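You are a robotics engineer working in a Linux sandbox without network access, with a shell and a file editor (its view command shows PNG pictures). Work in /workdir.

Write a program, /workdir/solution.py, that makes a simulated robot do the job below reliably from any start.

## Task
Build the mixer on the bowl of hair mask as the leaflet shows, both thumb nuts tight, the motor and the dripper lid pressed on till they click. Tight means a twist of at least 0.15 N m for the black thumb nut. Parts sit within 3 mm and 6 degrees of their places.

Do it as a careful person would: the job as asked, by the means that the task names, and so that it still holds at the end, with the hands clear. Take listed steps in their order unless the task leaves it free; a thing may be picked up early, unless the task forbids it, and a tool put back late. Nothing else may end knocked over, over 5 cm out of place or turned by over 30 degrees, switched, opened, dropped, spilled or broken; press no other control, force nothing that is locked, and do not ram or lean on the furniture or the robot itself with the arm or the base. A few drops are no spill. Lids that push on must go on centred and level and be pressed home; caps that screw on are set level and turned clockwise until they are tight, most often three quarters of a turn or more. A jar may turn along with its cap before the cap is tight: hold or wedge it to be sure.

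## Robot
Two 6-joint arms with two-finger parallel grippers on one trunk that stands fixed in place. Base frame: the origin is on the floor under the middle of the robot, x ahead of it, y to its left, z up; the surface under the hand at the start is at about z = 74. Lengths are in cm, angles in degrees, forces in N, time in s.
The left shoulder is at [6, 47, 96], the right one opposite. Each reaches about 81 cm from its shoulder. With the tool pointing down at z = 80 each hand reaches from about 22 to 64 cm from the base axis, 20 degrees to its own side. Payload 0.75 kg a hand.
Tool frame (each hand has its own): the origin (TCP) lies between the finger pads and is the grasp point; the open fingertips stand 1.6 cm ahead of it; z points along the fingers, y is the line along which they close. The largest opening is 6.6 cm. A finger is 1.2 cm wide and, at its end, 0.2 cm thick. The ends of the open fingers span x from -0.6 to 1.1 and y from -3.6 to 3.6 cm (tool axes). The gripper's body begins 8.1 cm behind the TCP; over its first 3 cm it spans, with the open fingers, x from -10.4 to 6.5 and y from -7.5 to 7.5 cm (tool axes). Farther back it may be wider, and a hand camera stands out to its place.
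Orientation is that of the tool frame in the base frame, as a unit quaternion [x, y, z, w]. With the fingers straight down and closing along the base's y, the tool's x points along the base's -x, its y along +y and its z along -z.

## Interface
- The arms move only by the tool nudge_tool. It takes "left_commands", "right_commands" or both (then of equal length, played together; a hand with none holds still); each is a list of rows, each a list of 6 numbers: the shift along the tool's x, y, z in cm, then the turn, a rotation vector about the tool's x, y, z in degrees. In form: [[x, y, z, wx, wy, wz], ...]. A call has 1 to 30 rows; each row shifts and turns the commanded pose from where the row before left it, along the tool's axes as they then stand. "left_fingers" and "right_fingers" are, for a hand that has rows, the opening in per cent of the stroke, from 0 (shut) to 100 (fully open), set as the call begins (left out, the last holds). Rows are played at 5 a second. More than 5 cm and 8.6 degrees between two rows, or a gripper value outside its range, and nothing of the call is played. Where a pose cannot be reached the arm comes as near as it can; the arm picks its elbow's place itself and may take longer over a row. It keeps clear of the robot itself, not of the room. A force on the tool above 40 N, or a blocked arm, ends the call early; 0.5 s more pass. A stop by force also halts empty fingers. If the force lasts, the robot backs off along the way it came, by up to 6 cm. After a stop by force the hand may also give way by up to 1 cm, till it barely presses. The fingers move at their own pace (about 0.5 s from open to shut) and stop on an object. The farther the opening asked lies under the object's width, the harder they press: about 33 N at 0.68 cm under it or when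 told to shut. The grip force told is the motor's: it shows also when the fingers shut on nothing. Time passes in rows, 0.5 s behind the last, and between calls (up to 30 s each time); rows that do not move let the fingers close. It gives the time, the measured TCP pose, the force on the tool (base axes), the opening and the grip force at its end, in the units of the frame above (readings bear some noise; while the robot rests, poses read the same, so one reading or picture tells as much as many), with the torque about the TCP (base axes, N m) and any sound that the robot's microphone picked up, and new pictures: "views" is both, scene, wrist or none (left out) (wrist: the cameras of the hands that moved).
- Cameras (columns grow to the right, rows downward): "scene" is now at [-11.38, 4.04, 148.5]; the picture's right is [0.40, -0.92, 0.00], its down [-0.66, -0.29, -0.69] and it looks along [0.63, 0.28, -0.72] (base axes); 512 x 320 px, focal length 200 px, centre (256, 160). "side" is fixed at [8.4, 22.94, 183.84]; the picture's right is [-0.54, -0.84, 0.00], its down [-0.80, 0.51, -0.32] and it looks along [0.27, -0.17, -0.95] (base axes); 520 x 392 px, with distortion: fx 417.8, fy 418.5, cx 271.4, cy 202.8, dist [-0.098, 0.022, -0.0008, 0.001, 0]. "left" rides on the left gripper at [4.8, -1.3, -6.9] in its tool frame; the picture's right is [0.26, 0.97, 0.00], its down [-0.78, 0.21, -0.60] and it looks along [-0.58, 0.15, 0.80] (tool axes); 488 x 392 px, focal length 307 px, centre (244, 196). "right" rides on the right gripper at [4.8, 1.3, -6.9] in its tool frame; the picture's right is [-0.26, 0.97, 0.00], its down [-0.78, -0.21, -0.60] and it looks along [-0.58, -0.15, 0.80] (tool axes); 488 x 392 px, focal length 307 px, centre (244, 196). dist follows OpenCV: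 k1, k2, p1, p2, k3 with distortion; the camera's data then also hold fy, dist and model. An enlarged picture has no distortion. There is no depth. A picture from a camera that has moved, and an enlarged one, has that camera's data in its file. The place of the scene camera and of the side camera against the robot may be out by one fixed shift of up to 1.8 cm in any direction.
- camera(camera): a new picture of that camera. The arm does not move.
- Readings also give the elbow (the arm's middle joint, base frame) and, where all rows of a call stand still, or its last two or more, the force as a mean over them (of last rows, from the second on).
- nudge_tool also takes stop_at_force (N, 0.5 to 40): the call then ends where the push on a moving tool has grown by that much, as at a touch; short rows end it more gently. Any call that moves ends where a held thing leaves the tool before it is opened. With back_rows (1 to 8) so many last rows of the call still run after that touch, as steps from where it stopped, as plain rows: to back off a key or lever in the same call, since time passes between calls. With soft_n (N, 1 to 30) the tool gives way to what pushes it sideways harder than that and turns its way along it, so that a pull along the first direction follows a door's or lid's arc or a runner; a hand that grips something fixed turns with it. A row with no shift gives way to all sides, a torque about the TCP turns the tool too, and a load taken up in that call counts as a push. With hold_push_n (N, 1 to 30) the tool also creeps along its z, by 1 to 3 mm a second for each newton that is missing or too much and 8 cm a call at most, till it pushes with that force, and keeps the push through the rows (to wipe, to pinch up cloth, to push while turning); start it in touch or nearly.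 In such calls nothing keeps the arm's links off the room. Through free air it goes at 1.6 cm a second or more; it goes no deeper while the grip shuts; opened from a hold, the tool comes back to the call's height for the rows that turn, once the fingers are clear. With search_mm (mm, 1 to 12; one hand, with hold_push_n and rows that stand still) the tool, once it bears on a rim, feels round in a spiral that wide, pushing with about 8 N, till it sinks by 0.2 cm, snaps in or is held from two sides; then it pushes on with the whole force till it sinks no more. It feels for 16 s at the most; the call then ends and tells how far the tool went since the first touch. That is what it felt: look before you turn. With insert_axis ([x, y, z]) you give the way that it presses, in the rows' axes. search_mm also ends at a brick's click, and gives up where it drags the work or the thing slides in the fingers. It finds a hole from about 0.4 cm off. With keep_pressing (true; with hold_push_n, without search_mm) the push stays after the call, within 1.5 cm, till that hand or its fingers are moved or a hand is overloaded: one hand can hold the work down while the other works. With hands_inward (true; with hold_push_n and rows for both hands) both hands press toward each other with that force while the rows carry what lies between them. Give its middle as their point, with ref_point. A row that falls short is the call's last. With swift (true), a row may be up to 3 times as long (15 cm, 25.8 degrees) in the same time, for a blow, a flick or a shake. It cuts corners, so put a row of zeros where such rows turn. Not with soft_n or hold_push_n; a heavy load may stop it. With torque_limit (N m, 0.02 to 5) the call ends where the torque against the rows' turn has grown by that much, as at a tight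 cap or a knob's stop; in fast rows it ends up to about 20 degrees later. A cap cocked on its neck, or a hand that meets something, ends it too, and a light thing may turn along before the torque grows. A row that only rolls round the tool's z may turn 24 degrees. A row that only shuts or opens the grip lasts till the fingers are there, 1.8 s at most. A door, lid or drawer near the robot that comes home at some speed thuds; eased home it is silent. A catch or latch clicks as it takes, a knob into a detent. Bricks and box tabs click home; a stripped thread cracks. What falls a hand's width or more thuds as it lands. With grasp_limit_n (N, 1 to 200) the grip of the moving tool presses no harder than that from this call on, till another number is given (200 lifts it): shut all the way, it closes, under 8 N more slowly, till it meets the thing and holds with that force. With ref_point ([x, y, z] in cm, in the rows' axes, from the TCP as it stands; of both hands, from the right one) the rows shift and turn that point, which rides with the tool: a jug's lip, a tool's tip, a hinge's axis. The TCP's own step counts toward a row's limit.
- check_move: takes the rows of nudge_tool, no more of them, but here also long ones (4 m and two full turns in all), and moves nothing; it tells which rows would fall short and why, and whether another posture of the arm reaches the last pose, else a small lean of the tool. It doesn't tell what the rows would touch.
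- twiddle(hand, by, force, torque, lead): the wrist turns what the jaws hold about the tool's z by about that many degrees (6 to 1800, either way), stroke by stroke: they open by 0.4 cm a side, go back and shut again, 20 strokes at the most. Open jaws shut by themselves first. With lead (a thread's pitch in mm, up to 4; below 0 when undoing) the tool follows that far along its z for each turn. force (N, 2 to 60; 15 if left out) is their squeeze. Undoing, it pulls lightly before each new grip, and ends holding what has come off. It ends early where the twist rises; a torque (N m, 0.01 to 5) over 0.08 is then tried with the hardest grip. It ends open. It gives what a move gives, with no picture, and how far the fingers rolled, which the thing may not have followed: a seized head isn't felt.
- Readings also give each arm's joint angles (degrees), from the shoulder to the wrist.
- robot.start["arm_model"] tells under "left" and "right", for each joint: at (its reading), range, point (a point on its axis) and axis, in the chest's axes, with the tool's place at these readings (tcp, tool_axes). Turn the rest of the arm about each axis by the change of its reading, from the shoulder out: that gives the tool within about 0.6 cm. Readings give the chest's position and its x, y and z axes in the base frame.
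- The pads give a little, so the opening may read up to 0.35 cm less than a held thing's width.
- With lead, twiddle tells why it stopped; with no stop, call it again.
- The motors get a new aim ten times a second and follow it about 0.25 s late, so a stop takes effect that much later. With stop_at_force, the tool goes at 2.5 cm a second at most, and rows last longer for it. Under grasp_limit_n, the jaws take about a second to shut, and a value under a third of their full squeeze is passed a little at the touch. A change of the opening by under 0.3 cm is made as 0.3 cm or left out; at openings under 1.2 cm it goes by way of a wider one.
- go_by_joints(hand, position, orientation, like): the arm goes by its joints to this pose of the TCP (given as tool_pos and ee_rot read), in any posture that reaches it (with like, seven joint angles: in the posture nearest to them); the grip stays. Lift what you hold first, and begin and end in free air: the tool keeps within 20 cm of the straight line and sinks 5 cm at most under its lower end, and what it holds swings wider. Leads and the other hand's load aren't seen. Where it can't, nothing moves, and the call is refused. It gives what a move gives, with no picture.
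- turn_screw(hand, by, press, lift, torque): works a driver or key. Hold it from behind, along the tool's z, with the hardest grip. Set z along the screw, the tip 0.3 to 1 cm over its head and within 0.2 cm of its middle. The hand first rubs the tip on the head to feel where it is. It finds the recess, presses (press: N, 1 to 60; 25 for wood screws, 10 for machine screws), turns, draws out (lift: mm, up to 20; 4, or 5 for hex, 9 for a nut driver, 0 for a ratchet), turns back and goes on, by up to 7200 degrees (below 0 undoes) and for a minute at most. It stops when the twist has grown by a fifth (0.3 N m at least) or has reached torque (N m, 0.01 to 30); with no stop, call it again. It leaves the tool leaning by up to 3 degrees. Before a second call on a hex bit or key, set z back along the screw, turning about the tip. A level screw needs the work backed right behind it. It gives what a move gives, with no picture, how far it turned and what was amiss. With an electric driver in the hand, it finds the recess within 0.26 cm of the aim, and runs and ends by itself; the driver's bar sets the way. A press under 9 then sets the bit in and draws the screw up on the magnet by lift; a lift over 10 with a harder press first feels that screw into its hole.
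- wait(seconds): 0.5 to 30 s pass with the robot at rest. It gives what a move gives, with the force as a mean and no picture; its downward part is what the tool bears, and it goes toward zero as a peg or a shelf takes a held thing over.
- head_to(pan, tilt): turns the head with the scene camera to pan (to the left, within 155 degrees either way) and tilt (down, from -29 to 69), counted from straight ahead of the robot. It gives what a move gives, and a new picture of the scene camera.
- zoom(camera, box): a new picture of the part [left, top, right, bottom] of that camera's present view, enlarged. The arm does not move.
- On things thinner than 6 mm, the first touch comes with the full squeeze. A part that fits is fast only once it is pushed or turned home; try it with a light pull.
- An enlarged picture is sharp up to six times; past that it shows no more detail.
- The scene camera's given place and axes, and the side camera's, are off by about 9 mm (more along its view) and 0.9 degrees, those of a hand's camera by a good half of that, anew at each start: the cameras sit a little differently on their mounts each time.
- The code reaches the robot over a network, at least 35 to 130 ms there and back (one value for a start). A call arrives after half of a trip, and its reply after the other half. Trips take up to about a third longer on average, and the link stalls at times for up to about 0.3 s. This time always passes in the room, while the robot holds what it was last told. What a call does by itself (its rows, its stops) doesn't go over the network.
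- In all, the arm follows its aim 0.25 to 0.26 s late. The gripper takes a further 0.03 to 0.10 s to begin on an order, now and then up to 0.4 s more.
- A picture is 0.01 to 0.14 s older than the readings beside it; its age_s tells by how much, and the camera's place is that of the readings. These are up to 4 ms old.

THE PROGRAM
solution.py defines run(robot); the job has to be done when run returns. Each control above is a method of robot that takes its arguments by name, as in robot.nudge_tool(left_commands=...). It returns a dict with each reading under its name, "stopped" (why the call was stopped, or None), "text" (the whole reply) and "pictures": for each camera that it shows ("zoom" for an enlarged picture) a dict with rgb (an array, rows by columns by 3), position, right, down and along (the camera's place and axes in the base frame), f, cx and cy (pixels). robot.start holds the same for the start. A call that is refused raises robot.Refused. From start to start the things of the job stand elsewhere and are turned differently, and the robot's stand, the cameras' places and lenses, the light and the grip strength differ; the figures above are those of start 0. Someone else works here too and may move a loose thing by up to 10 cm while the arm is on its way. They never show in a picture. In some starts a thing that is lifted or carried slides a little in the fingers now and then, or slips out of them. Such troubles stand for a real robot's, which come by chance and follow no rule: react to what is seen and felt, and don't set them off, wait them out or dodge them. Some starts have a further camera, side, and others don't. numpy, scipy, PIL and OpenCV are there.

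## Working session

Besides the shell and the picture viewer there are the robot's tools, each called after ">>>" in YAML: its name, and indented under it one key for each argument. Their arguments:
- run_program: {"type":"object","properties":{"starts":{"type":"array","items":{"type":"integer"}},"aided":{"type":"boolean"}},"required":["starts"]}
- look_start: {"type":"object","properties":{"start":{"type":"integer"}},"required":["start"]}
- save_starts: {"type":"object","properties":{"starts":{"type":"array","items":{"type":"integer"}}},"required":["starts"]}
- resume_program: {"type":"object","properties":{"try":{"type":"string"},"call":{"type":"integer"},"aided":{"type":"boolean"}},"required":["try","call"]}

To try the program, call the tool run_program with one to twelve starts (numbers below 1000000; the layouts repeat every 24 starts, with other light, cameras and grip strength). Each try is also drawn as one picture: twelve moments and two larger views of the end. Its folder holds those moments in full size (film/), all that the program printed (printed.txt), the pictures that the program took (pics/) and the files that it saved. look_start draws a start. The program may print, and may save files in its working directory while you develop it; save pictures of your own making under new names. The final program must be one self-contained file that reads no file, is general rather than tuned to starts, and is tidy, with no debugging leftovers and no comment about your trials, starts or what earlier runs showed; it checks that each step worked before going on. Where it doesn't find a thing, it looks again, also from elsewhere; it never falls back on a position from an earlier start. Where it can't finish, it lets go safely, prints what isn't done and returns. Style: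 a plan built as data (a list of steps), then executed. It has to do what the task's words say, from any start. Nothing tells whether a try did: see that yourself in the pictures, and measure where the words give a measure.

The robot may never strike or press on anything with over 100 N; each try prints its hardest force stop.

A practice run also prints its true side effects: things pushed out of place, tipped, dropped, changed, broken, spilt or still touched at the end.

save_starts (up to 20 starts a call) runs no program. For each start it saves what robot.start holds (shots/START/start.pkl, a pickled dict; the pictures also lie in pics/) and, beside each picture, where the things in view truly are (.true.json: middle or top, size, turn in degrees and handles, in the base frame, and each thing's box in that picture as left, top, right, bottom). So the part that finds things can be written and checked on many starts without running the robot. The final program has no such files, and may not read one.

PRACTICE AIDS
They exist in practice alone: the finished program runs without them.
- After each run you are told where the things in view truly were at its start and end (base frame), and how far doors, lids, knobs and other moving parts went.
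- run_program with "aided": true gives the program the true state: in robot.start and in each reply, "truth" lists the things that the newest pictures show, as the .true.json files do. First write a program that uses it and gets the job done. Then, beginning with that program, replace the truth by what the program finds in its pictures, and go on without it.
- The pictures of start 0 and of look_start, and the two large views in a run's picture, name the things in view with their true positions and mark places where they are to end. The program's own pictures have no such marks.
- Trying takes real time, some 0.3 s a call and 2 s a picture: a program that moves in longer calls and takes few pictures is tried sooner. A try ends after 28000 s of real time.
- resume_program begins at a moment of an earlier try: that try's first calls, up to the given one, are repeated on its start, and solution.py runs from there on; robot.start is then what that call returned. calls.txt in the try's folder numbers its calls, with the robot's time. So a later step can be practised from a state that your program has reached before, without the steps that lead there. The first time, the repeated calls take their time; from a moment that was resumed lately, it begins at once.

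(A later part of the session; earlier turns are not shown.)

```bash
cd /workdir; cat src/c_parts.py src/d_view.py
```

```text
# ---------------------------------------------------------------- the parts and the hand


@dataclass(eq=False)
class Kind:
    """A sort of part. Its z axis points up once it is fitted."""

    name: str
    shape: Shape
    bands: tuple = ()        # (radius, low, high) of the round stretches that the fingers may take
    handle: tuple = (0, 0)   # where the axis of those stretches lies
    period: float = 0.0      # the turn after which it looks the same; 0 for a plain turned part
    keyed: bool = False      # it has to be fitted at a given turn
    stands: bool = True      # it may be set down upright on the way
    heft: float = 0.0        # how much it matters to hold it near its middle


def toothed(count, root, tip, height, colour):
    tooth = [(root, -0.11, 0), (tip, -0.047, 0), (tip, 0.047, 0), (root, 0.11, 0)]
    outline = np.vstack([carry(turn(2, 360 * k / count), tooth)[:, :2] for k in range(count)])
    return Lathe([(0.3, 0, 0), (tip, 0, 0), (tip, height, 0), (0.3, height, 0)], colour, outline=0), Trace(outline, height)


def post(x, y, foot, wide, shoulder, slim, top, colour, chamfer=0.1):
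    return Lathe([(0, foot, 0), (wide, foot, 0.5), (wide, shoulder, 0.5), (slim, shoulder, 0.5), (slim, top - chamfer, 0.4),
                  (slim - chamfer, top, 1), (0, top, 0)], colour, shift(x, y))


SHAFTS = ((2.2, 0.0), (-2.2, 0.0))
STUDS = ((5.5, 0.4), (-5.5, 0.4))
DRIVE = (1.2, 3.72)
SPOUT = (0.0, -5.5)
WIRE = ((0.63, 0, 0.44), (1.93, 0, 0.82), (1.93, 0, 4.55), (0.3, 0, 5.98))

BOWL = Kind("bowl", Shape(
    Lathe([(0, 0, 0), (6.3, 0, 0.5), (7.8, 8.0, 1), (7.8, 8.6, 1), (7.8, 8.8, 0.2), (7.4, 8.8, 0.2), (6.4, 1.5, 0), (0, 1.5, 0)],
          "glass", outline=0),
    Lathe([(0, 1.5, 0), (6.4, 1.5, 0), (6.54, 2.13, 1), (0, 2.13, 0)], "yellow", outline=0),
    *[Lathe([(0, 2.13, 0), (0.3, 2.13, 1), (0.3, 3.52, 2), (0.14, 3.72, 3), (0, 3.72, 0)], "steel", shift(x, y), 2) for x, y in SHAFTS]),
    period=180, keyed=True)
BEATER = Kind("beater", Shape(
    Lathe([(0, 0, 0), (0.63, 0, 1), (0.63, 2.55, 0.5), (0.3, 3.03, 0.3), (0.3, 10.27, 1), (0.17, 10.4, 2), (0, 10.4, 0)], "steel"),
    *[rod(carry(turn(2, a), p), carry(turn(2, a), q), 0.095, "steel", 0.5) for a in (0, 90, 180, 270) for p, q in zip(WIRE, WIRE[1:])]),
    bands=((0.3, 6.4, 10.3),), period=90, stands=False, heft=0.05)
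LID = Kind("lid", Shape(
    Lathe([(0, -1.27, 0), (7.3, -1.27, 0), (7.3, -0.45, 0), (8, -0.45, 0.5), (8, 0, 1), (0, 0, 0)], "cream"),
    *[Bore(x, y, 0, [(0.88, 0, 2), (0.79, 0.1, 2)]) for x, y in SHAFTS], Bore(*SPOUT, 0, [(0.82, 0, 2), (0.73, 0.1, 2)]),
    *[post(x, y, 0, 0.6, 2.83, 0.3, 4.13, "cream") for x, y in STUDS], post(*DRIVE, 0, 0.8, 0.9, 0.4, 3.24, "cream")),
    bands=((0.4, 0.9, 3.14),), handle=DRIVE, period=360, keyed=True)
BUSH = Kind("bush", Shape(
    Lathe([(0.323, 0, 0.5), (0.637, 0, 0.5), (0.757, 0.12, 0.5), (0.757, 0.49, 0.5), (1.1, 0.49, 1), (1.1, 1.4, 1), (0.323, 1.4, 1)], "grey")),
    bands=((1.1, 0.49, 1.4),))
ORANGE = Kind("orange gear", Shape(
    *toothed(28, 1.883, 2.17, 0.75, "orange"), Lathe([(0.3, 0.75, 0), (0.837, 0.75, 1), (0.837, 1.6, 2), (0.3, 1.6, 2)], "orange", outline=2)),
    bands=((0.837, 0.75, 1.6),), period=360 / 28)
BLUE = Kind("blue gear", Shape(
    *toothed(20, 1.283, 1.56, 0.87, "blue"), Lathe([(0.38, 0.87, 0), (0.71, 0.87, 0.5), (0.71, 2.6, 1), (0.38, 2.6, 1)], "blue")),
    bands=((0.73, 0.87, 2.6),), period=360 / 20)
COVER = Kind("cover", Shape(
    prism([(s * x, y) for s in (1, -1) for x, y in ((4.61, -3.0), (6.62, -1.21), (6.62, 2.39), (2.8, 6.42))], 0, 3.26, "green"),
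    Lathe([(2.25, 3.26, 0.5), (2.585, 3.26, 0.5), (2.585, 4.8, 1), (2.25, 4.8, 1)], "green", shift(*DRIVE)),
    circle(*DRIVE, 3.26, 0.96), *[circle(x, y, 3.26, 0.36, 2) for x, y in STUDS]),
    bands=((2.585, 3.26, 4.8),), handle=DRIVE, period=360, keyed=True)
NUT = Kind("thumb nut", Shape(
    Lathe([(0.328, 0.1, 0.5), (0.44, 0, 0.5), (0.717, 0, 1), (0.717, 0.706, 0.5), (0.98, 0.706, 0.3), (1.08, 0.81, 0.7), (1.08, 2.0, 1),
           (0.328, 2.0, 1)], "black")),
    bands=((1.09, 0.81, 2.0), (0.717, 0, 0.7)))
MOTOR = Kind("motor", Shape(
    Lathe([(0, 0.8, 0), (1.09, 0.8, 0), (1.09, 0, 0.7), (2.045, 0, 0.5), (2.2, 0.155, 0.7), (2.2, 6.21, 0), (0, 6.21, 0)], "cream"),
    Lathe([(0, 6.21, 0), (2.2, 6.21, 1), (2.2, 7.4, 1), (0, 7.4, 0)], "green"),
    Lathe([(0, 7.4, 0), (2.2, 7.4, 0), (2.2, 8.78, 0.3), (1.774, 9.4, 0.5), (0, 9.4, 0)], "cream"),
    Lathe([(0, 9.4, 0), (1.084, 9.4, 1), (1.084, 9.7, 0.7), (0, 9.8, 0)], "green")),
    bands=((2.2, 0.2, 8.75),), heft=0.25)
DRIPPER = Kind("dripper", Shape(
    Lathe([(0.29, 0, 1), (0.545, 0, 0.5), (0.693, 0.15, 0.5), (0.693, 1.2, 0.7), (1.09, 1.2, 1), (1.9, 3.0, 0.5), (1.9, 6.2, 1),
           (1.6, 6.2, 1), (1.6, 3.1, 0), (0.29, 1.3, 0)], "yellow")),
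    bands=((1.9, 3.0, 6.2), (0.693, 0.15, 1.2)), stands=False, heft=0.05)
CAP = Kind("dripper lid", Shape(
    Lathe([(0.282, 0, 0.3), (1.45, 0, 0.3), (1.55, 0.5, 0), (2.0, 0.5, 1), (2.0, 1.5, 1), (0.485, 1.5, 1.5), (0.282, 1.3, 1.5)], "white")),
    bands=((2.0, 0.5, 1.5),))
PIN = Kind("drip pin", Shape(
    Lathe([(0, 0, 0), (0.15, 0, 0.5), (0.25, 0.1, 0.5), (0.25, 5.52, 0), (0, 5.52, 0)], "steel"),
    Lathe([(0, 5.52, 0), (0.75, 5.52, 1), (0.75, 7.04, 0.7), (0.6, 7.2, 0.7), (0, 7.2, 0)], "red")),
    bands=((0.75, 5.52, 7.05), (0.25, 0.5, 5.5)), stands=False)

TIP = 1.64
STROKE = 6.6
FINGER = ((TIP, -0.155, 0.837, 0.0, 0.156), (-3.0, -1.83, 1.75, 0.47, 2.21), (-4.4, -2.3, 2.1, 0.6, 3.1), (-8.1, -2.0, 2.6, 0.6, 3.4))
PALM = (((-2.3, 2.7), (-7.5, 7.5), (-10.6, -8.1)), ((2.7, 6.5), (-2.6, 2.6), (-9.6, -6.5)),
        ((-10.4, -2.3), (-2.4, 2.4), (-14.5, -9.0)), ((-3.2, 3.2), (-3.6, 3.6), (-22.0, -10.6)))


def finger_blocks(gap, sections, grown=0.0):
    return [Block([(x, side * (gap / 2 + y), z + grown) for z, x0, x1, y0, y1 in sections
                   for x in (x0 - grown, x1 + grown) for y in (y0, y1 + grown)], "black") for side in (1, -1)]


@cache
def hand_shape(gap):
    """The hand with its fingers at a gap, a little larger than life."""
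    return Shape(*finger_blocks(gap, FINGER[:2], 0.04), *finger_blocks(gap, FINGER[1:], 0.1), *[box(*sides, "black") for sides in PALM])


def fill(low, high, radius):
    """Middles of a row of balls that just fills a stretch."""
    inner = max(high - low - 2 * radius, 0)
    return (low + high) / 2 + np.linspace(-inner / 2, inner / 2, int(np.ceil(inner / (1.5 * radius))) + 1)


@cache
def hand_balls(gap):
    """Rows of x, y, z and radius that fill the hand."""
    balls, z = [], TIP - 0.1
    while z > -8:
        x0, x1, y0, y1 = (np.interp(-z, [-row[0] for row in FINGER], [row[k] for row in FINGER]) for k in range(1, 5))
        radius = (y1 - y0) / 2
        balls += [(x, side * (gap / 2 + y0 + radius), z, radius) for x in fill(x0, x1, radius) for side in (1, -1)]
        z -= 1.6 * radius
    for sides in PALM:
        radius = min(high - low for low, high in sides) / 2
        balls += [(*middle, 1.1 * radius) for middle in product(*[fill(low, high, radius) for low, high in sides])]
    return np.array(balls)


# ---------------------------------------------------------------- pictures and edge fitting


class View:
    """One picture, the frame of its camera and the bodies that may stand in its way."""

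    def __init__(self, picture, frame, screens=()):
        self.rgb = np.asarray(picture["rgb"])
        self.f, self.centre = float(picture["f"]), np.array([picture["cx"], picture["cy"]], float) - 0.5
        self.size = np.array(self.rgb.shape[1::-1])
        self.frame, self.screens = frame, list(screens)
        self.tensors, self.maps = {}, {}

    @property
    def eye(self):
        return self.frame[:3, 3]

    def project(self, points):
        local = (np.asarray(points, float) - self.eye) @ self.frame[:3, :3]
        return local[..., :2] / np.maximum(local[..., 2:], 0.1) * self.f + self.centre

    def rays(self, pixels):
        flat = (np.atleast_2d(pixels) - self.centre) / self.f
        return unit(np.c_[flat, np.ones(len(flat))]) @ self.frame[:3, :3].T

    def on_level(self, pixel, z):
        ray = self.rays(pixel)[0]
        return self.eye + ray * (z - self.eye[2]) / min(ray[2], -0.05)

    def holds(self, pixels, margin=3):
        return ((pixels > margin) & (pixels < self.size - 1 - margin)).all(-1)

    def scale(self, point):
        """Pixels to the centimetre at a point."""
        return self.f / max((point - self.eye) @ self.frame[:3, 2], 1.0)

    def tensor(self, blur):
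        """Products of the colour gradients, in units of the picture's grain."""
        if blur not in self.tensors:
            image = cv2.GaussianBlur(np.sqrt(self.rgb.astype(np.float32) + 8), (0, 0), blur)
            grey = image.mean(2, keepdims=True)
            image = 1.6 * image - 0.6 * grey
            gx, gy = cv2.Sobel(image, cv2.CV_32F, 1, 0), cv2.Sobel(image, cv2.CV_32F, 0, 1)
            tensor = np.dstack([cv2.transform(p, np.ones((1, 3))) for p in (gx * gx, gx * gy, gy * gy)])
            grain = max(float(np.percentile((tensor[::3, ::3, 0] + tensor[::3, ::3, 2]), 40)), 0.02 / blur ** 2)
            self.tensors[blur] = tensor / grain
        return self.tensors[blur]

    def outline(self, shape, frame, count=400):
        """The shape's edges that the camera sees: points, pixels, normals in the picture, weights."""
        spacing = max(shape.radius * 16 / count, 2.0 / self.scale(carry(frame, shape.centre)))
        points, along, weights = shape.edges(carry(inverse(frame), self.eye), spacing)
        points, along = carry(frame, points), along @ frame[:3, :3].T
        pixels = self.project(points)
        keep = self.holds(pixels)
        points, along, weights, pixels = points[keep], along[keep], weights[keep], pixels[keep]
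        if len(points):
            tangent = self.project(points + 0.01 * along) - pixels
            weights = weights * np.minimum(np.linalg.norm(tangent, axis=1) / (0.007 * self.scale(points.mean(0))), 1)
            normals = unit(tangent)[:, ::-1] * (1, -1)
            far = np.linalg.norm(points - self.eye, axis=1)
            aside = [self.rays(pixels + side * 0.012 * self.f / far[:, None] * normals) for side in (1, -1)]
            own = depth_along([(shape, frame)], self.eye, np.vstack(aside)).reshape(2, -1).max(0)
            keep = (own > far - 0.06) & (depth_along(self.screens, self.eye, self.rays(pixels)) > far - 0.1)
            return points[keep], pixels[keep], normals[keep], weights[keep]
        return points, pixels, pixels, weights

    def ridges(self, pixels, normals, reach, blur):
        """Edge strength (0 to 1) and place of the edges met along each normal."""
        offsets = np.arange(-np.ceil(reach / blur) - 1, np.ceil(reach / blur) + 2) * blur
        spots = (pixels[:, None] + offsets[:, None] * normals[:, None]).astype(np.float32)
        xx, xy, yy = np.moveaxis(cv2.remap(self.tensor(blur), spots, None, cv2.INTER_LINEAR), 2, 0)
        nx, ny = normals[:, :1], normals[:, 1:]
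        across = np.maximum(xx * nx * nx + 2 * xy * nx * ny + yy * ny * ny, 0)
        slope = np.sqrt(across)
        before, here, after = slope[:, :-2], slope[:, 1:-1], slope[:, 2:]
        strength = (across / (across + 30) * (across / (xx + yy + 1e-6)) ** 6)[:, 1:-1]
        fine = np.clip(0.5 * (before - after) / np.minimum(before - 2 * here + after, -1e-6), -0.5, 0.5)
        return np.where((here > before) & (here >= after), strength, 0), offsets[1:-1] + fine * blur

    def edge_maps(self, stride):
        """For each of eight directions, how near each place of a coarse grid is to an edge of that direction."""
        if stride not in self.maps:
            xx, xy, yy = np.moveaxis(self.tensor(1.0 if stride < 3 else 2.0), 2, 0)
            maps = []
            for angle in np.radians(np.arange(8) * 22.5):
                c, s = np.float32([np.cos(angle), np.sin(angle)])
                across = np.maximum(xx * (c * c) + xy * (2 * c * s) + yy * (s * s), 0)
                share = np.square(across / (xx + yy + 1e-6))
                strength = cv2.GaussianBlur(across / (across + 60) * share * share, (0, 0), 0.6 * stride)
                maps.append(strength[::stride, ::stride])
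            maps = np.array(maps)
            self.maps[stride] = maps - 0.5 * maps.mean(0)
        return self.maps[stride]

    def slide(self, shape, frame, radius, stride):
        """Slides the shape's outline over the picture, by up to radius pixels. Gives the best match and its frame."""
        _, pixels, normals, weights = self.outline(shape, frame, 110)
        if len(pixels) < 10:
            return 0.0, frame
        maps, span = self.edge_maps(stride), int(radius / stride) + 1
        x, y = np.round(pixels / stride).astype(int).T
        left, top, right, bottom = x.min() - span, y.min() - span, x.max() + span + 1, y.max() + span + 1
        patch = np.zeros((8, bottom - top, right - left), np.float32)
        inside = maps[:, max(top, 0):bottom, max(left, 0):right]
        patch[:, max(-top, 0):, max(-left, 0):][:, :inside.shape[1], :inside.shape[2]] = inside
        bins = np.round(np.degrees(np.arctan2(normals[:, 1], normals[:, 0])) / 22.5).astype(int) % 8
        votes = np.zeros((2 * span + 1, 2 * span + 1), np.float32)
        for k, i, j, weight in zip(bins, y - span - top, x - span - left, np.float32(weights)):
            votes += weight * patch[k, i:i + 2 * span + 1, j:j + 2 * span + 1]
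        best = np.array(np.unravel_index(votes.argmax(), votes.shape))[::-1]
        centre = carry(frame, shape.centre)
        ray = self.rays(self.project(centre) + stride * (best - span))[0]
        return float(votes.max() / (weights.sum() + 3)), nudged(frame, np.r_[0, 0, 0, turn_between(centre - self.eye, ray)], self.eye)

    def slopes(self, points, pixels, normals, pivot):
        """Pixels that each edge point moves along its normal for a shift (cm) and turn (degrees)."""
        depth = (points - self.eye) @ self.frame[:3, 2]
        local = np.c_[normals, -(normals * (pixels - self.centre)).sum(1) / self.f] * (self.f / depth)[:, None]
        push = local @ self.frame[:3, :3].T
        return np.c_[push, np.radians(cross(points - pivot, push))]


@dataclass
class Fit:
    frame: np.ndarray
    score: float = 0.0
    seen: float = 0.0
    spread: np.ndarray = field(default_factory=lambda: np.eye(6) * 100)


def firmness(position, angle, axes=np.eye(3)):
    """Information matrix of a guess that is good to so many cm and degrees along the given axes."""
    both = np.kron(np.eye(2), axes)
    return both @ np.diag(1 / np.r_[np.broadcast_to(position, 3), np.broadcast_to(angle, 3)] ** 2) @ both.T


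def fit_edges(views, shape, frame, firm, reaches=(8, 4, 2), guess=None, pivot=None, count=400):
    """Moves the shape until its edges lie on the pictures' edges, held to the guess by firm."""
    guess = frame if guess is None else guess
    local = shape.centre if pivot is None else pivot
    for reach in reaches:
        centre, rows = carry(frame, local), []
        for view in views:
            points, pixels, normals, weights = view.outline(shape, frame, count)
            if len(points):
                rows.append((view.slopes(points, pixels, normals, centre), weights,
                             *view.ridges(pixels, normals, reach, 2.0 if reach > 9 else 1.0)))
        if not rows:
            return Fit(frame)
        slopes, weights, strength, place = (np.concatenate(column) for column in zip(*rows))
        step, away = np.zeros(6), difference(frame, guess, local)
        share = weights * min(1.0, 80 / weights.sum())
        for width in np.geomspace(0.6 * reach, max(0.25 * reach, 0.6), 5):
            pull = strength * np.exp(-0.5 * ((place - (slopes @ step)[:, None]) / width) ** 2)
            total = pull.sum(1)
            trust = share * total / (total + 0.15) / max(0.5 * width, 0.5) ** 2
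            information = slopes.T @ (slopes * trust[:, None]) + firm
            aim = (pull * place).sum(1) / (total + 1e-9)
            step = np.linalg.solve(information, slopes.T @ (trust * aim) - firm @ away)
        frame = nudged(frame, step, centre)
    match = (strength * np.exp(-0.5 * ((place - (slopes @ step)[:, None]) / 0.9) ** 2)).max(1)
    return Fit(frame, float(match @ weights / weights.sum()), float(weights.sum()), np.linalg.inv(information))
```

```bash
cd /workdir; cat src/e_belief.py src/f_arm.py
```

```text
# ---------------------------------------------------------------- what is known, and how well


def doubt(position, angle, axes=np.eye(3)):
    """Covariance of a frame that is good to so many cm and degrees along the given axes."""
    both = np.kron(np.eye(2), axes)
    return both @ np.diag(np.r_[np.broadcast_to(position, 3), np.broadcast_to(angle, 3)] ** 2.0) @ both.T


class Belief:
    """One Kalman filter over the arms' errors, the cameras' mounts and the places of all things."""

    SIZE = 6 * 40

    def __init__(self):
        self.nodes, self.cov = [], np.zeros((self.SIZE, self.SIZE))

    def enrol(self, node):
        self.nodes.append(node)
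        return slice(6 * len(self.nodes) - 6, 6 * len(self.nodes))

    def reset(self, node, spread):
        self.cov[node.slot] = self.cov[:, node.slot] = 0
        self.cov[node.slot, node.slot] = spread

    def absorb(self, slopes, before, step, after):
        """Takes in that slopes @ state, known to within before, turned out to be step to within after."""
        gain = self.cov @ slopes.T @ np.linalg.inv(before)
        for node, change in zip(self.nodes, (gain @ step).reshape(-1, 6)):
            node.correct(change)
        self.cov -= gain @ (before - after) @ gain.T
        self.cov = (self.cov + self.cov.T) / 2


class Node:
    """An uncertain frame that rides on its parent, or stands in the room."""

    def __init__(self, belief, parent, local, spread):
        self.belief, self.slot = belief, belief.enrol(self)
        self.attach(parent, local, spread)

    def attach(self, parent, local, spread):
        self.parent, self.local = parent, local
        self.belief.reset(self, spread)

    @property
    def frame(self):
        return self.local if self.parent is None else self.parent.frame @ self.local

    def loosen(self, position, angle):
        """Allows for an unseen movement; the figures are along the room's axes."""
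        self.belief.cov[self.slot, self.slot] += doubt(position, angle, self.frame[:3, :3].T)

    def correct(self, change):
        self.local = self.local @ make_frame(rotation_of(change[3:]), change[:3])

    def own_motion(self, pivot):
        frame = self.frame
        axes = frame[:3, :3]
        return np.block([[axes, np.radians(cross(axes.T, pivot - frame[:3, 3])).T], [np.zeros((3, 3)), axes]])

    def motion(self, pivot):
        """How the body point at pivot shifts and turns with each figure of the belief."""
        slopes = np.zeros((6, Belief.SIZE)) if self.parent is None else self.parent.motion(pivot)
        slopes[:, self.slot] = self.own_motion(pivot)
        return slopes


class Thing(Node):
    def __init__(self, belief, kind, frame, spread):
        super().__init__(belief, None, frame, spread)
        self.kind, self.fitted = kind, False

    @property
    def body(self):
        return self.kind.shape, self.frame

    @property
    def centre(self):
        return carry(self.frame, self.kind.shape.centre)


# ---------------------------------------------------------------- an arm

LOWEST = np.array([-100.0, -60.0, 20.0, -168.0, 12.0, -168.0])
HIGHEST = np.array([150.0, 68.0, 165.0, 168.0, 123.0, 168.0])
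FRICTION = np.array([0.17, 0.58, 0.35, 0.15, 0.22, 0.18])   # degrees by which each joint trails its aim
STIFFNESS = np.array([43.0, 265.0, 227.0, 10.4, 37.0, 10.4])   # N m to the radian
FLANGE = shift(20) @ turn(1, 90)
UPPER_ARM = np.hypot(6, 30)
STILL = [0.0] * 6


def linkage(mirror, joints):
    """Frames of the six joints and of the tool, for one posture or a stack of them."""
    q = np.moveaxis(joints, -1, 0)
    waist = shift(6, -47 * mirror, 96) @ turn(2, mirror * q[0])
    shoulder = waist @ turn(1, q[1])
    elbow = shoulder @ shift(6, 0, 30) @ turn(1, q[2] - 90)
    forearm = elbow @ shift(30) @ turn(0, mirror * q[3])
    wrist = forearm @ turn(1, q[4])
    roll = wrist @ turn(0, mirror * q[5])
    return waist, shoulder, elbow, forearm, wrist, roll, roll @ FLANGE


def postures(mirror, tools):
    """Joint angles that give the tool frames. Where a frame is too far, the elbow comes out straight."""
    x, y, z = np.moveaxis(tools[..., :3, 3] - 20 * tools[..., :3, 2] - (6, -47 * mirror, 96), -1, 0)
    heading, span = np.degrees(np.arctan2(y, x)), np.sqrt(x * x + y * y + z * z)
    lift = np.degrees(np.arccos(np.clip((UPPER_ARM ** 2 + span ** 2 - 900) / (2 * UPPER_ARM * span), -1, 1)))
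    fold = np.degrees(np.arccos(np.clip((UPPER_ARM ** 2 + 900 - span ** 2) / (60 * UPPER_ARM), -1, 1)))
    kink = np.degrees(np.arctan2(6, 30))
    shoulder, elbow = np.degrees(np.arctan2(np.hypot(x, y), z)) - lift - kink, 180 - fold + kink
    rest = turn(1, 90 - shoulder - elbow) @ turn(2, -heading) @ tools @ turn(1, -90)
    forearm, roll = np.arctan2(rest[..., 1, 0], -rest[..., 2, 0]), np.arctan2(rest[..., 0, 1], rest[..., 0, 2])
    wrist = np.arccos(np.clip(rest[..., 0, 0], -1, 1))
    return np.stack([mirror * heading, shoulder, elbow, *np.degrees([mirror * forearm, wrist, mirror * roll])], -1)


def strain(joints):
    """How awkward each posture is; infinite beyond the joints' ranges."""
    room = np.minimum(joints - LOWEST, HIGHEST - joints)
    cost = (np.maximum(1 - room / (20, 10, 25, 25, 22, 25), 0) ** 2).sum(-1) * 2 + (joints[..., 3] / 120) ** 2 + (joints[..., 5] / 400) ** 2
    return np.where(room.min(-1) > 0, cost, np.inf)


def camera_frame(picture):
    u, _, v = np.linalg.svd(np.array([picture["right"], picture["down"], picture["along"]], float).T)
    return make_frame(u @ v, picture["position"])


class Arm(Node):
    """An arm as the node of its true tool frame: its six unknowns are the errors of its joints' readings."""

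    def __init__(self, robot, belief, side):
        self.robot, self.side, self.mirror = robot, side, 1 if side == "right" else -1
        self.belief, self.slot, self.errors = belief, belief.enrol(self), np.zeros(6)
        belief.reset(self, np.diag([1.0, 1.2, 1.2, 2.5, 2.0, 3.0]) ** 2)
        self.foot = shift(6, -47 * self.mirror, 96)
        self.parent = Node(belief, None, self.foot, doubt(0.2, 0.2))
        self.note(robot.start)
        self.aim, self.droop, self.load = self.joints.copy(), np.array([0.05, -0.35, -0.1, 0.0, 0.0, 0.1]), None
        self.adrift, self.heard = False, ""
        self.lens = inverse(linkage(self.mirror, self.joints)[-1]) @ camera_frame(robot.start["pictures"][side])
        self.camera = Node(belief, self, self.lens, doubt(0.4, 0.45))

    # where it is

    def note(self, reply):
        tool = make_frame(Rotation.from_quat(reply[self.side + "_ee_rot"]).as_matrix(), reply[self.side + "_tool_pos"])
        self.joints, self.gap = postures(self.mirror, tool), float(reply[self.side + "_finger_gap"])
        self.reply = reply

    def note_picture(self, picture):
        self.joints = postures(self.mirror, camera_frame(picture) @ inverse(self.lens))

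    def correct(self, change):
        self.errors = self.errors + change

    def links(self, joints):
        stand = self.parent.local @ inverse(self.foot)
        return [stand @ frame for frame in linkage(self.mirror, joints + self.errors)]

    def tool_at(self, joints):
        return self.links(joints)[-1]

    def solve(self, tools):
        return postures(self.mirror, self.foot @ inverse(self.parent.local) @ tools) - self.errors

    @property
    def frame(self):
        return self.tool_at(self.joints)

    @property
    def body(self):
        return hand_shape(round(self.gap, 1)), self.frame

    def own_motion(self, pivot):
        links = np.array(self.links(self.joints)[:6])
        axes = links[np.arange(6), :3, [2, 1, 1, 0, 1, 0]] * np.where([1, 0, 0, 1, 0, 1], self.mirror, 1)[:, None]
        return np.vstack([np.radians(cross(axes, pivot - links[:, :3, 3])).T, axes.T])

    def limb_balls(self, joints):
        """Balls along the upper arm and the forearm."""
        _, shoulder, elbow, wrist = (frame[..., None, :3, 3] for frame in self.links(joints)[:4])
        share = np.linspace(0, 1, 7)[:, None]
        middles = np.concatenate([shoulder + share * (elbow - shoulder), elbow + share * (wrist - elbow)], -2)
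        return np.concatenate([middles, np.full(middles.shape[:-1] + (1,), 4.5)], -1)

    # how it moves

    def rows(self, aims, pace):
        """Rows that lead the commanded pose through the aims, joint by joint in step."""
        corners = np.vstack([self.aim, aims])
        fine = np.vstack([np.linspace(a, b, 20, endpoint=False) for a, b in zip(corners, corners[1:])] + [corners[-1]])
        tools = linkage(self.mirror, fine)[-1]
        steps = inverse(tools[:-1]) @ tools[1:]
        effort = np.maximum.reduce([np.linalg.norm(steps[:, :3, 3], axis=1) / 3.5, np.linalg.norm(vector_of(steps[:, :3, :3]), axis=1) / 6.5,
                                    np.abs(np.diff(fine, axis=0)).max(1) / 12]) / pace
        done = np.r_[0, np.cumsum(effort + 1e-9)]
        share = np.linspace(0, 1, int(np.ceil(1.25 * done[-1])) + 1)[1:]
        marks = (share - 0.25 * np.sin(2 * np.pi * share) / (2 * np.pi)) * done[-1]
        stops = np.array([np.interp(marks, done, column) for column in fine.T]).T
        tools = linkage(self.mirror, np.vstack([self.aim, stops]))[-1]
        steps = inverse(tools[:-1]) @ tools[1:]
        return np.c_[steps[:, :3, 3], vector_of(steps[:, :3, :3])].tolist()

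    def play(self, rows, gap=None, **options):
        """Sends rows. Returns why they were cut short, if they were."""
        if gap is not None:
            options[self.side + "_fingers"] = float(np.clip(100 * gap / STROKE, 0, 100))
        self.heard = ""
        for first in range(0, len(rows), 30):
            self.note(self.robot.nudge_tool(**{self.side + "_commands": rows[first:first + 30]}, **options))
            self.heard += self.reply["text"]
            if self.reply["stopped"]:
                return self.reply["stopped"]
        return None

    def send(self, aims, pace=1.0, rest=0, **options):
        stopped = self.play(self.rows(aims, pace) + [STILL] * rest, **options)
        self.aim = self.joints if stopped else np.array(aims[-1])
        self.adrift = self.adrift or bool(stopped)
        return stopped

    def follow(self, path, pace=1.0, rest=1, free=True, **options):
        """Goes through postures, with each joint's aim set ahead by its friction. In free air it learns the droop."""
        start = at = self.joints
        aims, way = [self.aim], np.zeros(6)
        for joints in path:
            moving = np.abs(joints - at) > 0.04
            way = np.where(moving, np.sign(joints - at), way)
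            if len(aims) == 1:
                aims.append(np.where(moving, at + self.droop + 0.8 * way * FRICTION, self.aim))
            aims.append(np.where(moving, joints + self.droop + way * FRICTION, aims[-1]))
            at = np.where(moving, joints, at)
        stopped = self.send(aims[1:], pace, rest, **options)
        if free and not stopped:
            miss = np.clip(at - self.joints, -0.6, 0.6)
            self.droop += np.where(np.abs(self.joints - start) > 0.1, 0.5, 0.25) * np.abs(way) * miss
        return stopped

    def line(self, goal, step=1.0):
        """Postures along the straight way from where the tool is to a goal frame."""
        start = self.frame
        way = difference(goal, start)
        count = int(max(length(way[:3]) / step, length(way[3:]) / 5)) + 1
        return self.solve(np.array([nudged(start, way * k / count) for k in range(1, count + 1)]))

    def glide(self, goal, pace=0.5, **options):
        return self.follow(self.line(goal), pace, **options)

    def settle(self, goal, point=(0, 0, 0), within=0.05, tries=3):
        """Corrects the pose until a point of the tool is over its place. Returns how far off it stays."""
        for _ in range(tries):
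            miss = difference(goal, self.frame, point)
            if length(miss[:2]) < within and abs(miss[2]) < 3 * within and length(miss[3:]) < 16 * within:
                break
            self.glide(goal)
        return length(difference(goal, self.frame, point)[:3])

    def press(self, goal, way, force, point=(0, 0, 0), **options):
        """Aims at a goal, and so far beyond it that a blocked tool pushes along way with the force (N)."""
        joints = self.solve(goal)
        direction = np.sign(self.solve(shift(*way) @ goal) - joints)
        torque = np.degrees(self.own_motion(carry(self.frame, point))[:3].T) @ way * force / 100
        ahead = np.where(np.abs(self.solve(shift(*way) @ goal) - joints) > 0.1, direction * FRICTION, 0)
        return self.send([joints + self.droop + ahead + np.degrees(torque / STIFFNESS)], 0.25, 1, **options)

    def relax(self):
        return self.send([self.joints + self.droop], 0.5)

    def anchor(self):
        """After a stop the commanded pose is not known exactly: sets it anew. For free air only."""
        if self.adrift:
            tool = linkage(self.mirror, self.joints)[-1]
            self.aim, self.adrift = self.joints, False
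            with suppress(self.robot.Refused):
                self.note(self.robot.go_by_joints(hand=self.side, position=tool[:3, 3].tolist(), like=np.insert(self.joints, 2, 0).tolist(),
                                                  orientation=Rotation.from_matrix(tool[:3, :3]).as_quat().tolist()))

    @property
    def push(self):
        """The upward force on the tool."""
        return self.reply[self.side + "_force"][2]

    def fingers(self, gap, **options):
        return self.play([STILL] * 3, gap, **options)
```

```bash
cd /workdir; cat src/g_grips.py; cat tools/build.py; cat solution.py; ls start0 start0/pics shots/0 shots/0/pics
```

```text
# ---------------------------------------------------------------- ways to hold a part

SPINS = turn(2, np.arange(0, 360, 15))
LEEWAY = 0.5   # between each open finger and the part


def spread_balls(frames, balls):
    """The balls as each of the frames carries them."""
    middles = balls[:, :3] @ np.swapaxes(frames[..., :3, :3], -1, -2) + frames[..., None, :3, 3]
    return np.concatenate([middles, np.broadcast_to(balls[:, 3:], middles.shape[:-1] + (1,))], -1)


def room_for(balls, bodies, limit=1.0):
    """For each set of balls, its least distance from the bodies, up to a limit."""
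    flat = balls.reshape(-1, 4)
    gap = np.full(len(flat), limit)
    if len(flat):
        low, high = flat[:, :3].min(0) - 6, flat[:, :3].max(0) + 6
        for shape, frame in bodies:
            centre = carry(frame, shape.centre)
            if (centre + shape.radius > low).all() and (centre - shape.radius < high).all():
                local = carry(inverse(frame), flat[:, :3])
                near = (np.abs(local - shape.centre) - shape.half).max(1) < flat[:, 3] + limit
                if near.any():
                    gap[near] = np.minimum(gap[near], shape.distance(local[near]) - flat[near, 3])
    return gap.reshape(balls.shape[:-1]).min(-1)


def opening(width):
    return round(min(width + 2 * LEEWAY, STROKE), 1)


def bite(hold, handle, low, high):
    """How long a piece of a band lies between the pads."""
    x, _, z = carry(hold, [(*handle, height) for height in np.linspace(low, high, 60)]).T
    back = TIP - z
    return (high - low) * np.mean((back > 0.05) & (back < 1.8) & (x > -0.12 - 0.36 * back) & (x < 0.8 + 0.2 * back))


@dataclass
class Grips:
    """All ways to hold a kind of part: holds[k, s] is the part's frame in the tool's, for grip k at spin s."""

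    holds: np.ndarray
    width: np.ndarray
    pitch: np.ndarray   # 0 from the part's top, 90 from its side, 180 from below
    cost: np.ndarray

    def nearest(self, hold, width):
        """The grip and the spin that come closest to a measured hold."""
        turned = np.linalg.norm(self.holds[..., :3, :3] - hold[:3, :3], axis=(-1, -2))
        shifted = np.linalg.norm(self.holds[..., :3, 3] - hold[:3, 3], axis=-1)
        miss = 3 * turned + shifted + 4 * np.abs(self.width - width)[:, None]
        return np.unravel_index(miss.argmin(), miss.shape)


@cache
def grips_of(kind):
    found = []
    for (radius, low, high), pitch in product(kind.bands, range(-165, 181, 15)):
        long = high - low > 2.5
        heights = np.linspace(low + 0.8, high - 0.8, 3) if long else np.linspace(low + 0.2, high - 0.2, 5)
        for spin in SPINS if kind.keyed else SPINS[:1]:
            options = []
            for height, depth in product(heights, (0.7,) if long or kind.keyed else (0.7, 1.0, 1.3)):
                across = 0.0 if kind is NUT and pitch == 0 else 0.3
                hold = shift(across, 0, depth) @ turn(1, 180 + pitch) @ spin @ shift(-kind.handle[0], -kind.handle[1], -height)
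                grasped = bite(hold, kind.handle, low, high)
                if grasped > 0.42 and (abs(pitch) <= 60 or not kind.keyed):
                    options.append((hold, grasped, height))
            if options:
                holds = np.array([option[0] for option in options])
                near = spread_balls(inverse(holds), hand_balls(round(2 * radius + 0.4, 1)))
                wide = spread_balls(inverse(holds)[:, None] @ [shift(), shift(z=-1.5)], hand_balls(opening(2 * radius)))
                body = [(kind.shape, shift())]
                options = [o for o, a, b in zip(options, room_for(near, body), room_for(wide, body).min(1)) if min(a, b) > 0.15]
            if options and not long:
                ends = (max(options, key=lambda o: o[1]), max(options, key=lambda o: o[2]), min(options, key=lambda o: o[2]))
                options = list({id(o): o for o in ends[:1 if kind.keyed else 3]}.values())
            for hold, grasped, height in options:
                lever = length(carry(hold, kind.shape.centre - (*kind.handle, height)) - hold[:3, 3])
                sideways = abs(carry(hold, kind.shape.centre)[0]) if kind.keyed else 0.0
                spun = [hold] if kind.keyed else hold @ SPINS
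                found.append((spun, 2 * radius, pitch, 1.0 / grasped + kind.heft * lever + 0.15 * sideways))
    return Grips(*map(np.array, zip(*found)))


@cache
def passes_of(kind):
    """For each two grips, the spin at which the second hand clears the first best, and how well it does."""
    grips = grips_of(kind)
    count = len(grips.width)
    room, spin = np.full((count, count), -1.0), np.zeros((count, count), int)
    for width in np.unique(grips.width) if not kind.keyed else ():
        takers = np.flatnonzero(grips.width == width)
        balls = hand_balls(round(width + LEEWAY, 1))
        for giver in range(count):
            tools = grips.holds[giver, 0] @ inverse(grips.holds[takers, ::6])
            facing, gaps = tools[..., 2, 2] < 0.05, np.full(tools.shape[:2], -1.0)
            hand = [(hand_shape(round(grips.width[giver] + LEEWAY, 1)), shift())]
            gaps[facing] = room_for(spread_balls(tools[facing], balls), hand, 0.8)
            room[giver, takers], spin[giver, takers] = gaps.max(1), 6 * gaps.argmax(1)
    return room, spin


import glob,sys
def source(upto='z'):
    return ''.join(open(f).read() for f in sorted(glob.glob('/workdir/src/*.py')) if f.split('/')[-1][0]<=upto).rstrip()+'\n'
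if __name__=='__main__':
    open('/workdir/core.py','w').write(source())
import sys,os,time,pickle
sys.path.insert(0,'/workdir')
from core import *
import kin0
np.set_printoptions(precision=2,suppress=True,linewidth=180)
def run(robot):
    B=Belief(); a=Arm(robot,B,'left'); rng=np.random.default_rng(0); log=[]
    def T(p,tilt=0,roll=0): return make_frame(kin0.tool(kin0.az('left',p),tilt,roll),p)
    for i in range(8):
        p=np.array([rng.uniform(36,48),rng.uniform(15,45),rng.uniform(94,97)]); G=T(p,rng.uniform(0,20),rng.uniform(-90,90))
        a.follow([a.solve(shift(0,0,3)@G)]); out=[]
        for dz in (1,.7,.5,.3,.1,-.2,-.5):
            g=shift(0,0,dz)@G; a.glide(g); e=difference(a.frame,g); out.append(np.r_[T(p)[:3,:3].T@e[:3]*100,length(e[3:])*100])
        log.append(('servo',np.array(out),a.droop.copy()))
    # press on the table
    p=np.array([33,20,78.]); G=T(p); a.follow([a.solve(shift(0,0,14)@G)],gap=0.6); a.glide(G); 
    for k in range(16):
        a.send([a.solve(shift(0,0,-1.5-.35*k)@G)],rest=2); log.append(('press',a.aim.copy(),a.joints.copy(),a.reply.get('left_mean force',a.reply['left_force']),a.reply['left_ft_torque'],a.reply['stopped'],a.reply['left_tool_pos']))
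        if a.reply['stopped']: print(a.reply['stopped']); break
    a.glide(G); a.glide(G); log.append(('up',a.aim.copy(),a.joints.copy()))
    def raw(tag,rows,**k):
        a.note(robot.nudge_tool(left_commands=rows,**k)); r=a.reply; print(tag,r['left_tool_pos'],r['left_force'],r['stopped'],r['time_s'],[l for l in r['text'].split('\n') if ':' not in l[:30]])
    def sync():
        a.note(robot.go_by_joints(hand='left',position=G[:3,3].tolist(),orientation=Rotation.from_matrix(G[:3,:3]).as_quat().tolist())); print('sync',a.reply['left_tool_pos'])
    sync()
    raw('stopf',[[0,0,.3,0,0,0]]*16,stop_at_force=5); raw('still',[STILL]*3); raw('up',[[0,0,-1,0,0,0]]*3+[STILL]*2); sync()
    raw('dn',[[0,0,1,0,0,0]]*2); raw('hold',[STILL]*15,hold_push_n=10); raw('still',[STILL]*3); raw('up',[[0,0,-1,0,0,0]]*3+[STILL]*2); sync()
    raw('dn',[[0,0,1,0,0,0]]*2); raw('hold',[STILL]*15,hold_push_n=28); raw('still',[STILL]*3); raw('up',[[0,0,-1,0,0,0]]*3+[STILL]*2); sync()
    pickle.dump(log,open('log.pkl','wb'))
shots/0:
pics
start.pkl

shots/0/pics:
000_left.json
000_left.png
000_left.true.json
000_right.json
000_right.png
000_right.true.json
000_scene.json
000_scene.png
000_scene.true.json
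000_side.json
000_side.png
000_side.true.json

start0:
pics

start0/pics:
000_left.json
000_left.png
000_right.json
000_right.png
000_scene.json
000_scene.png
000_side.json
000_side.png
```

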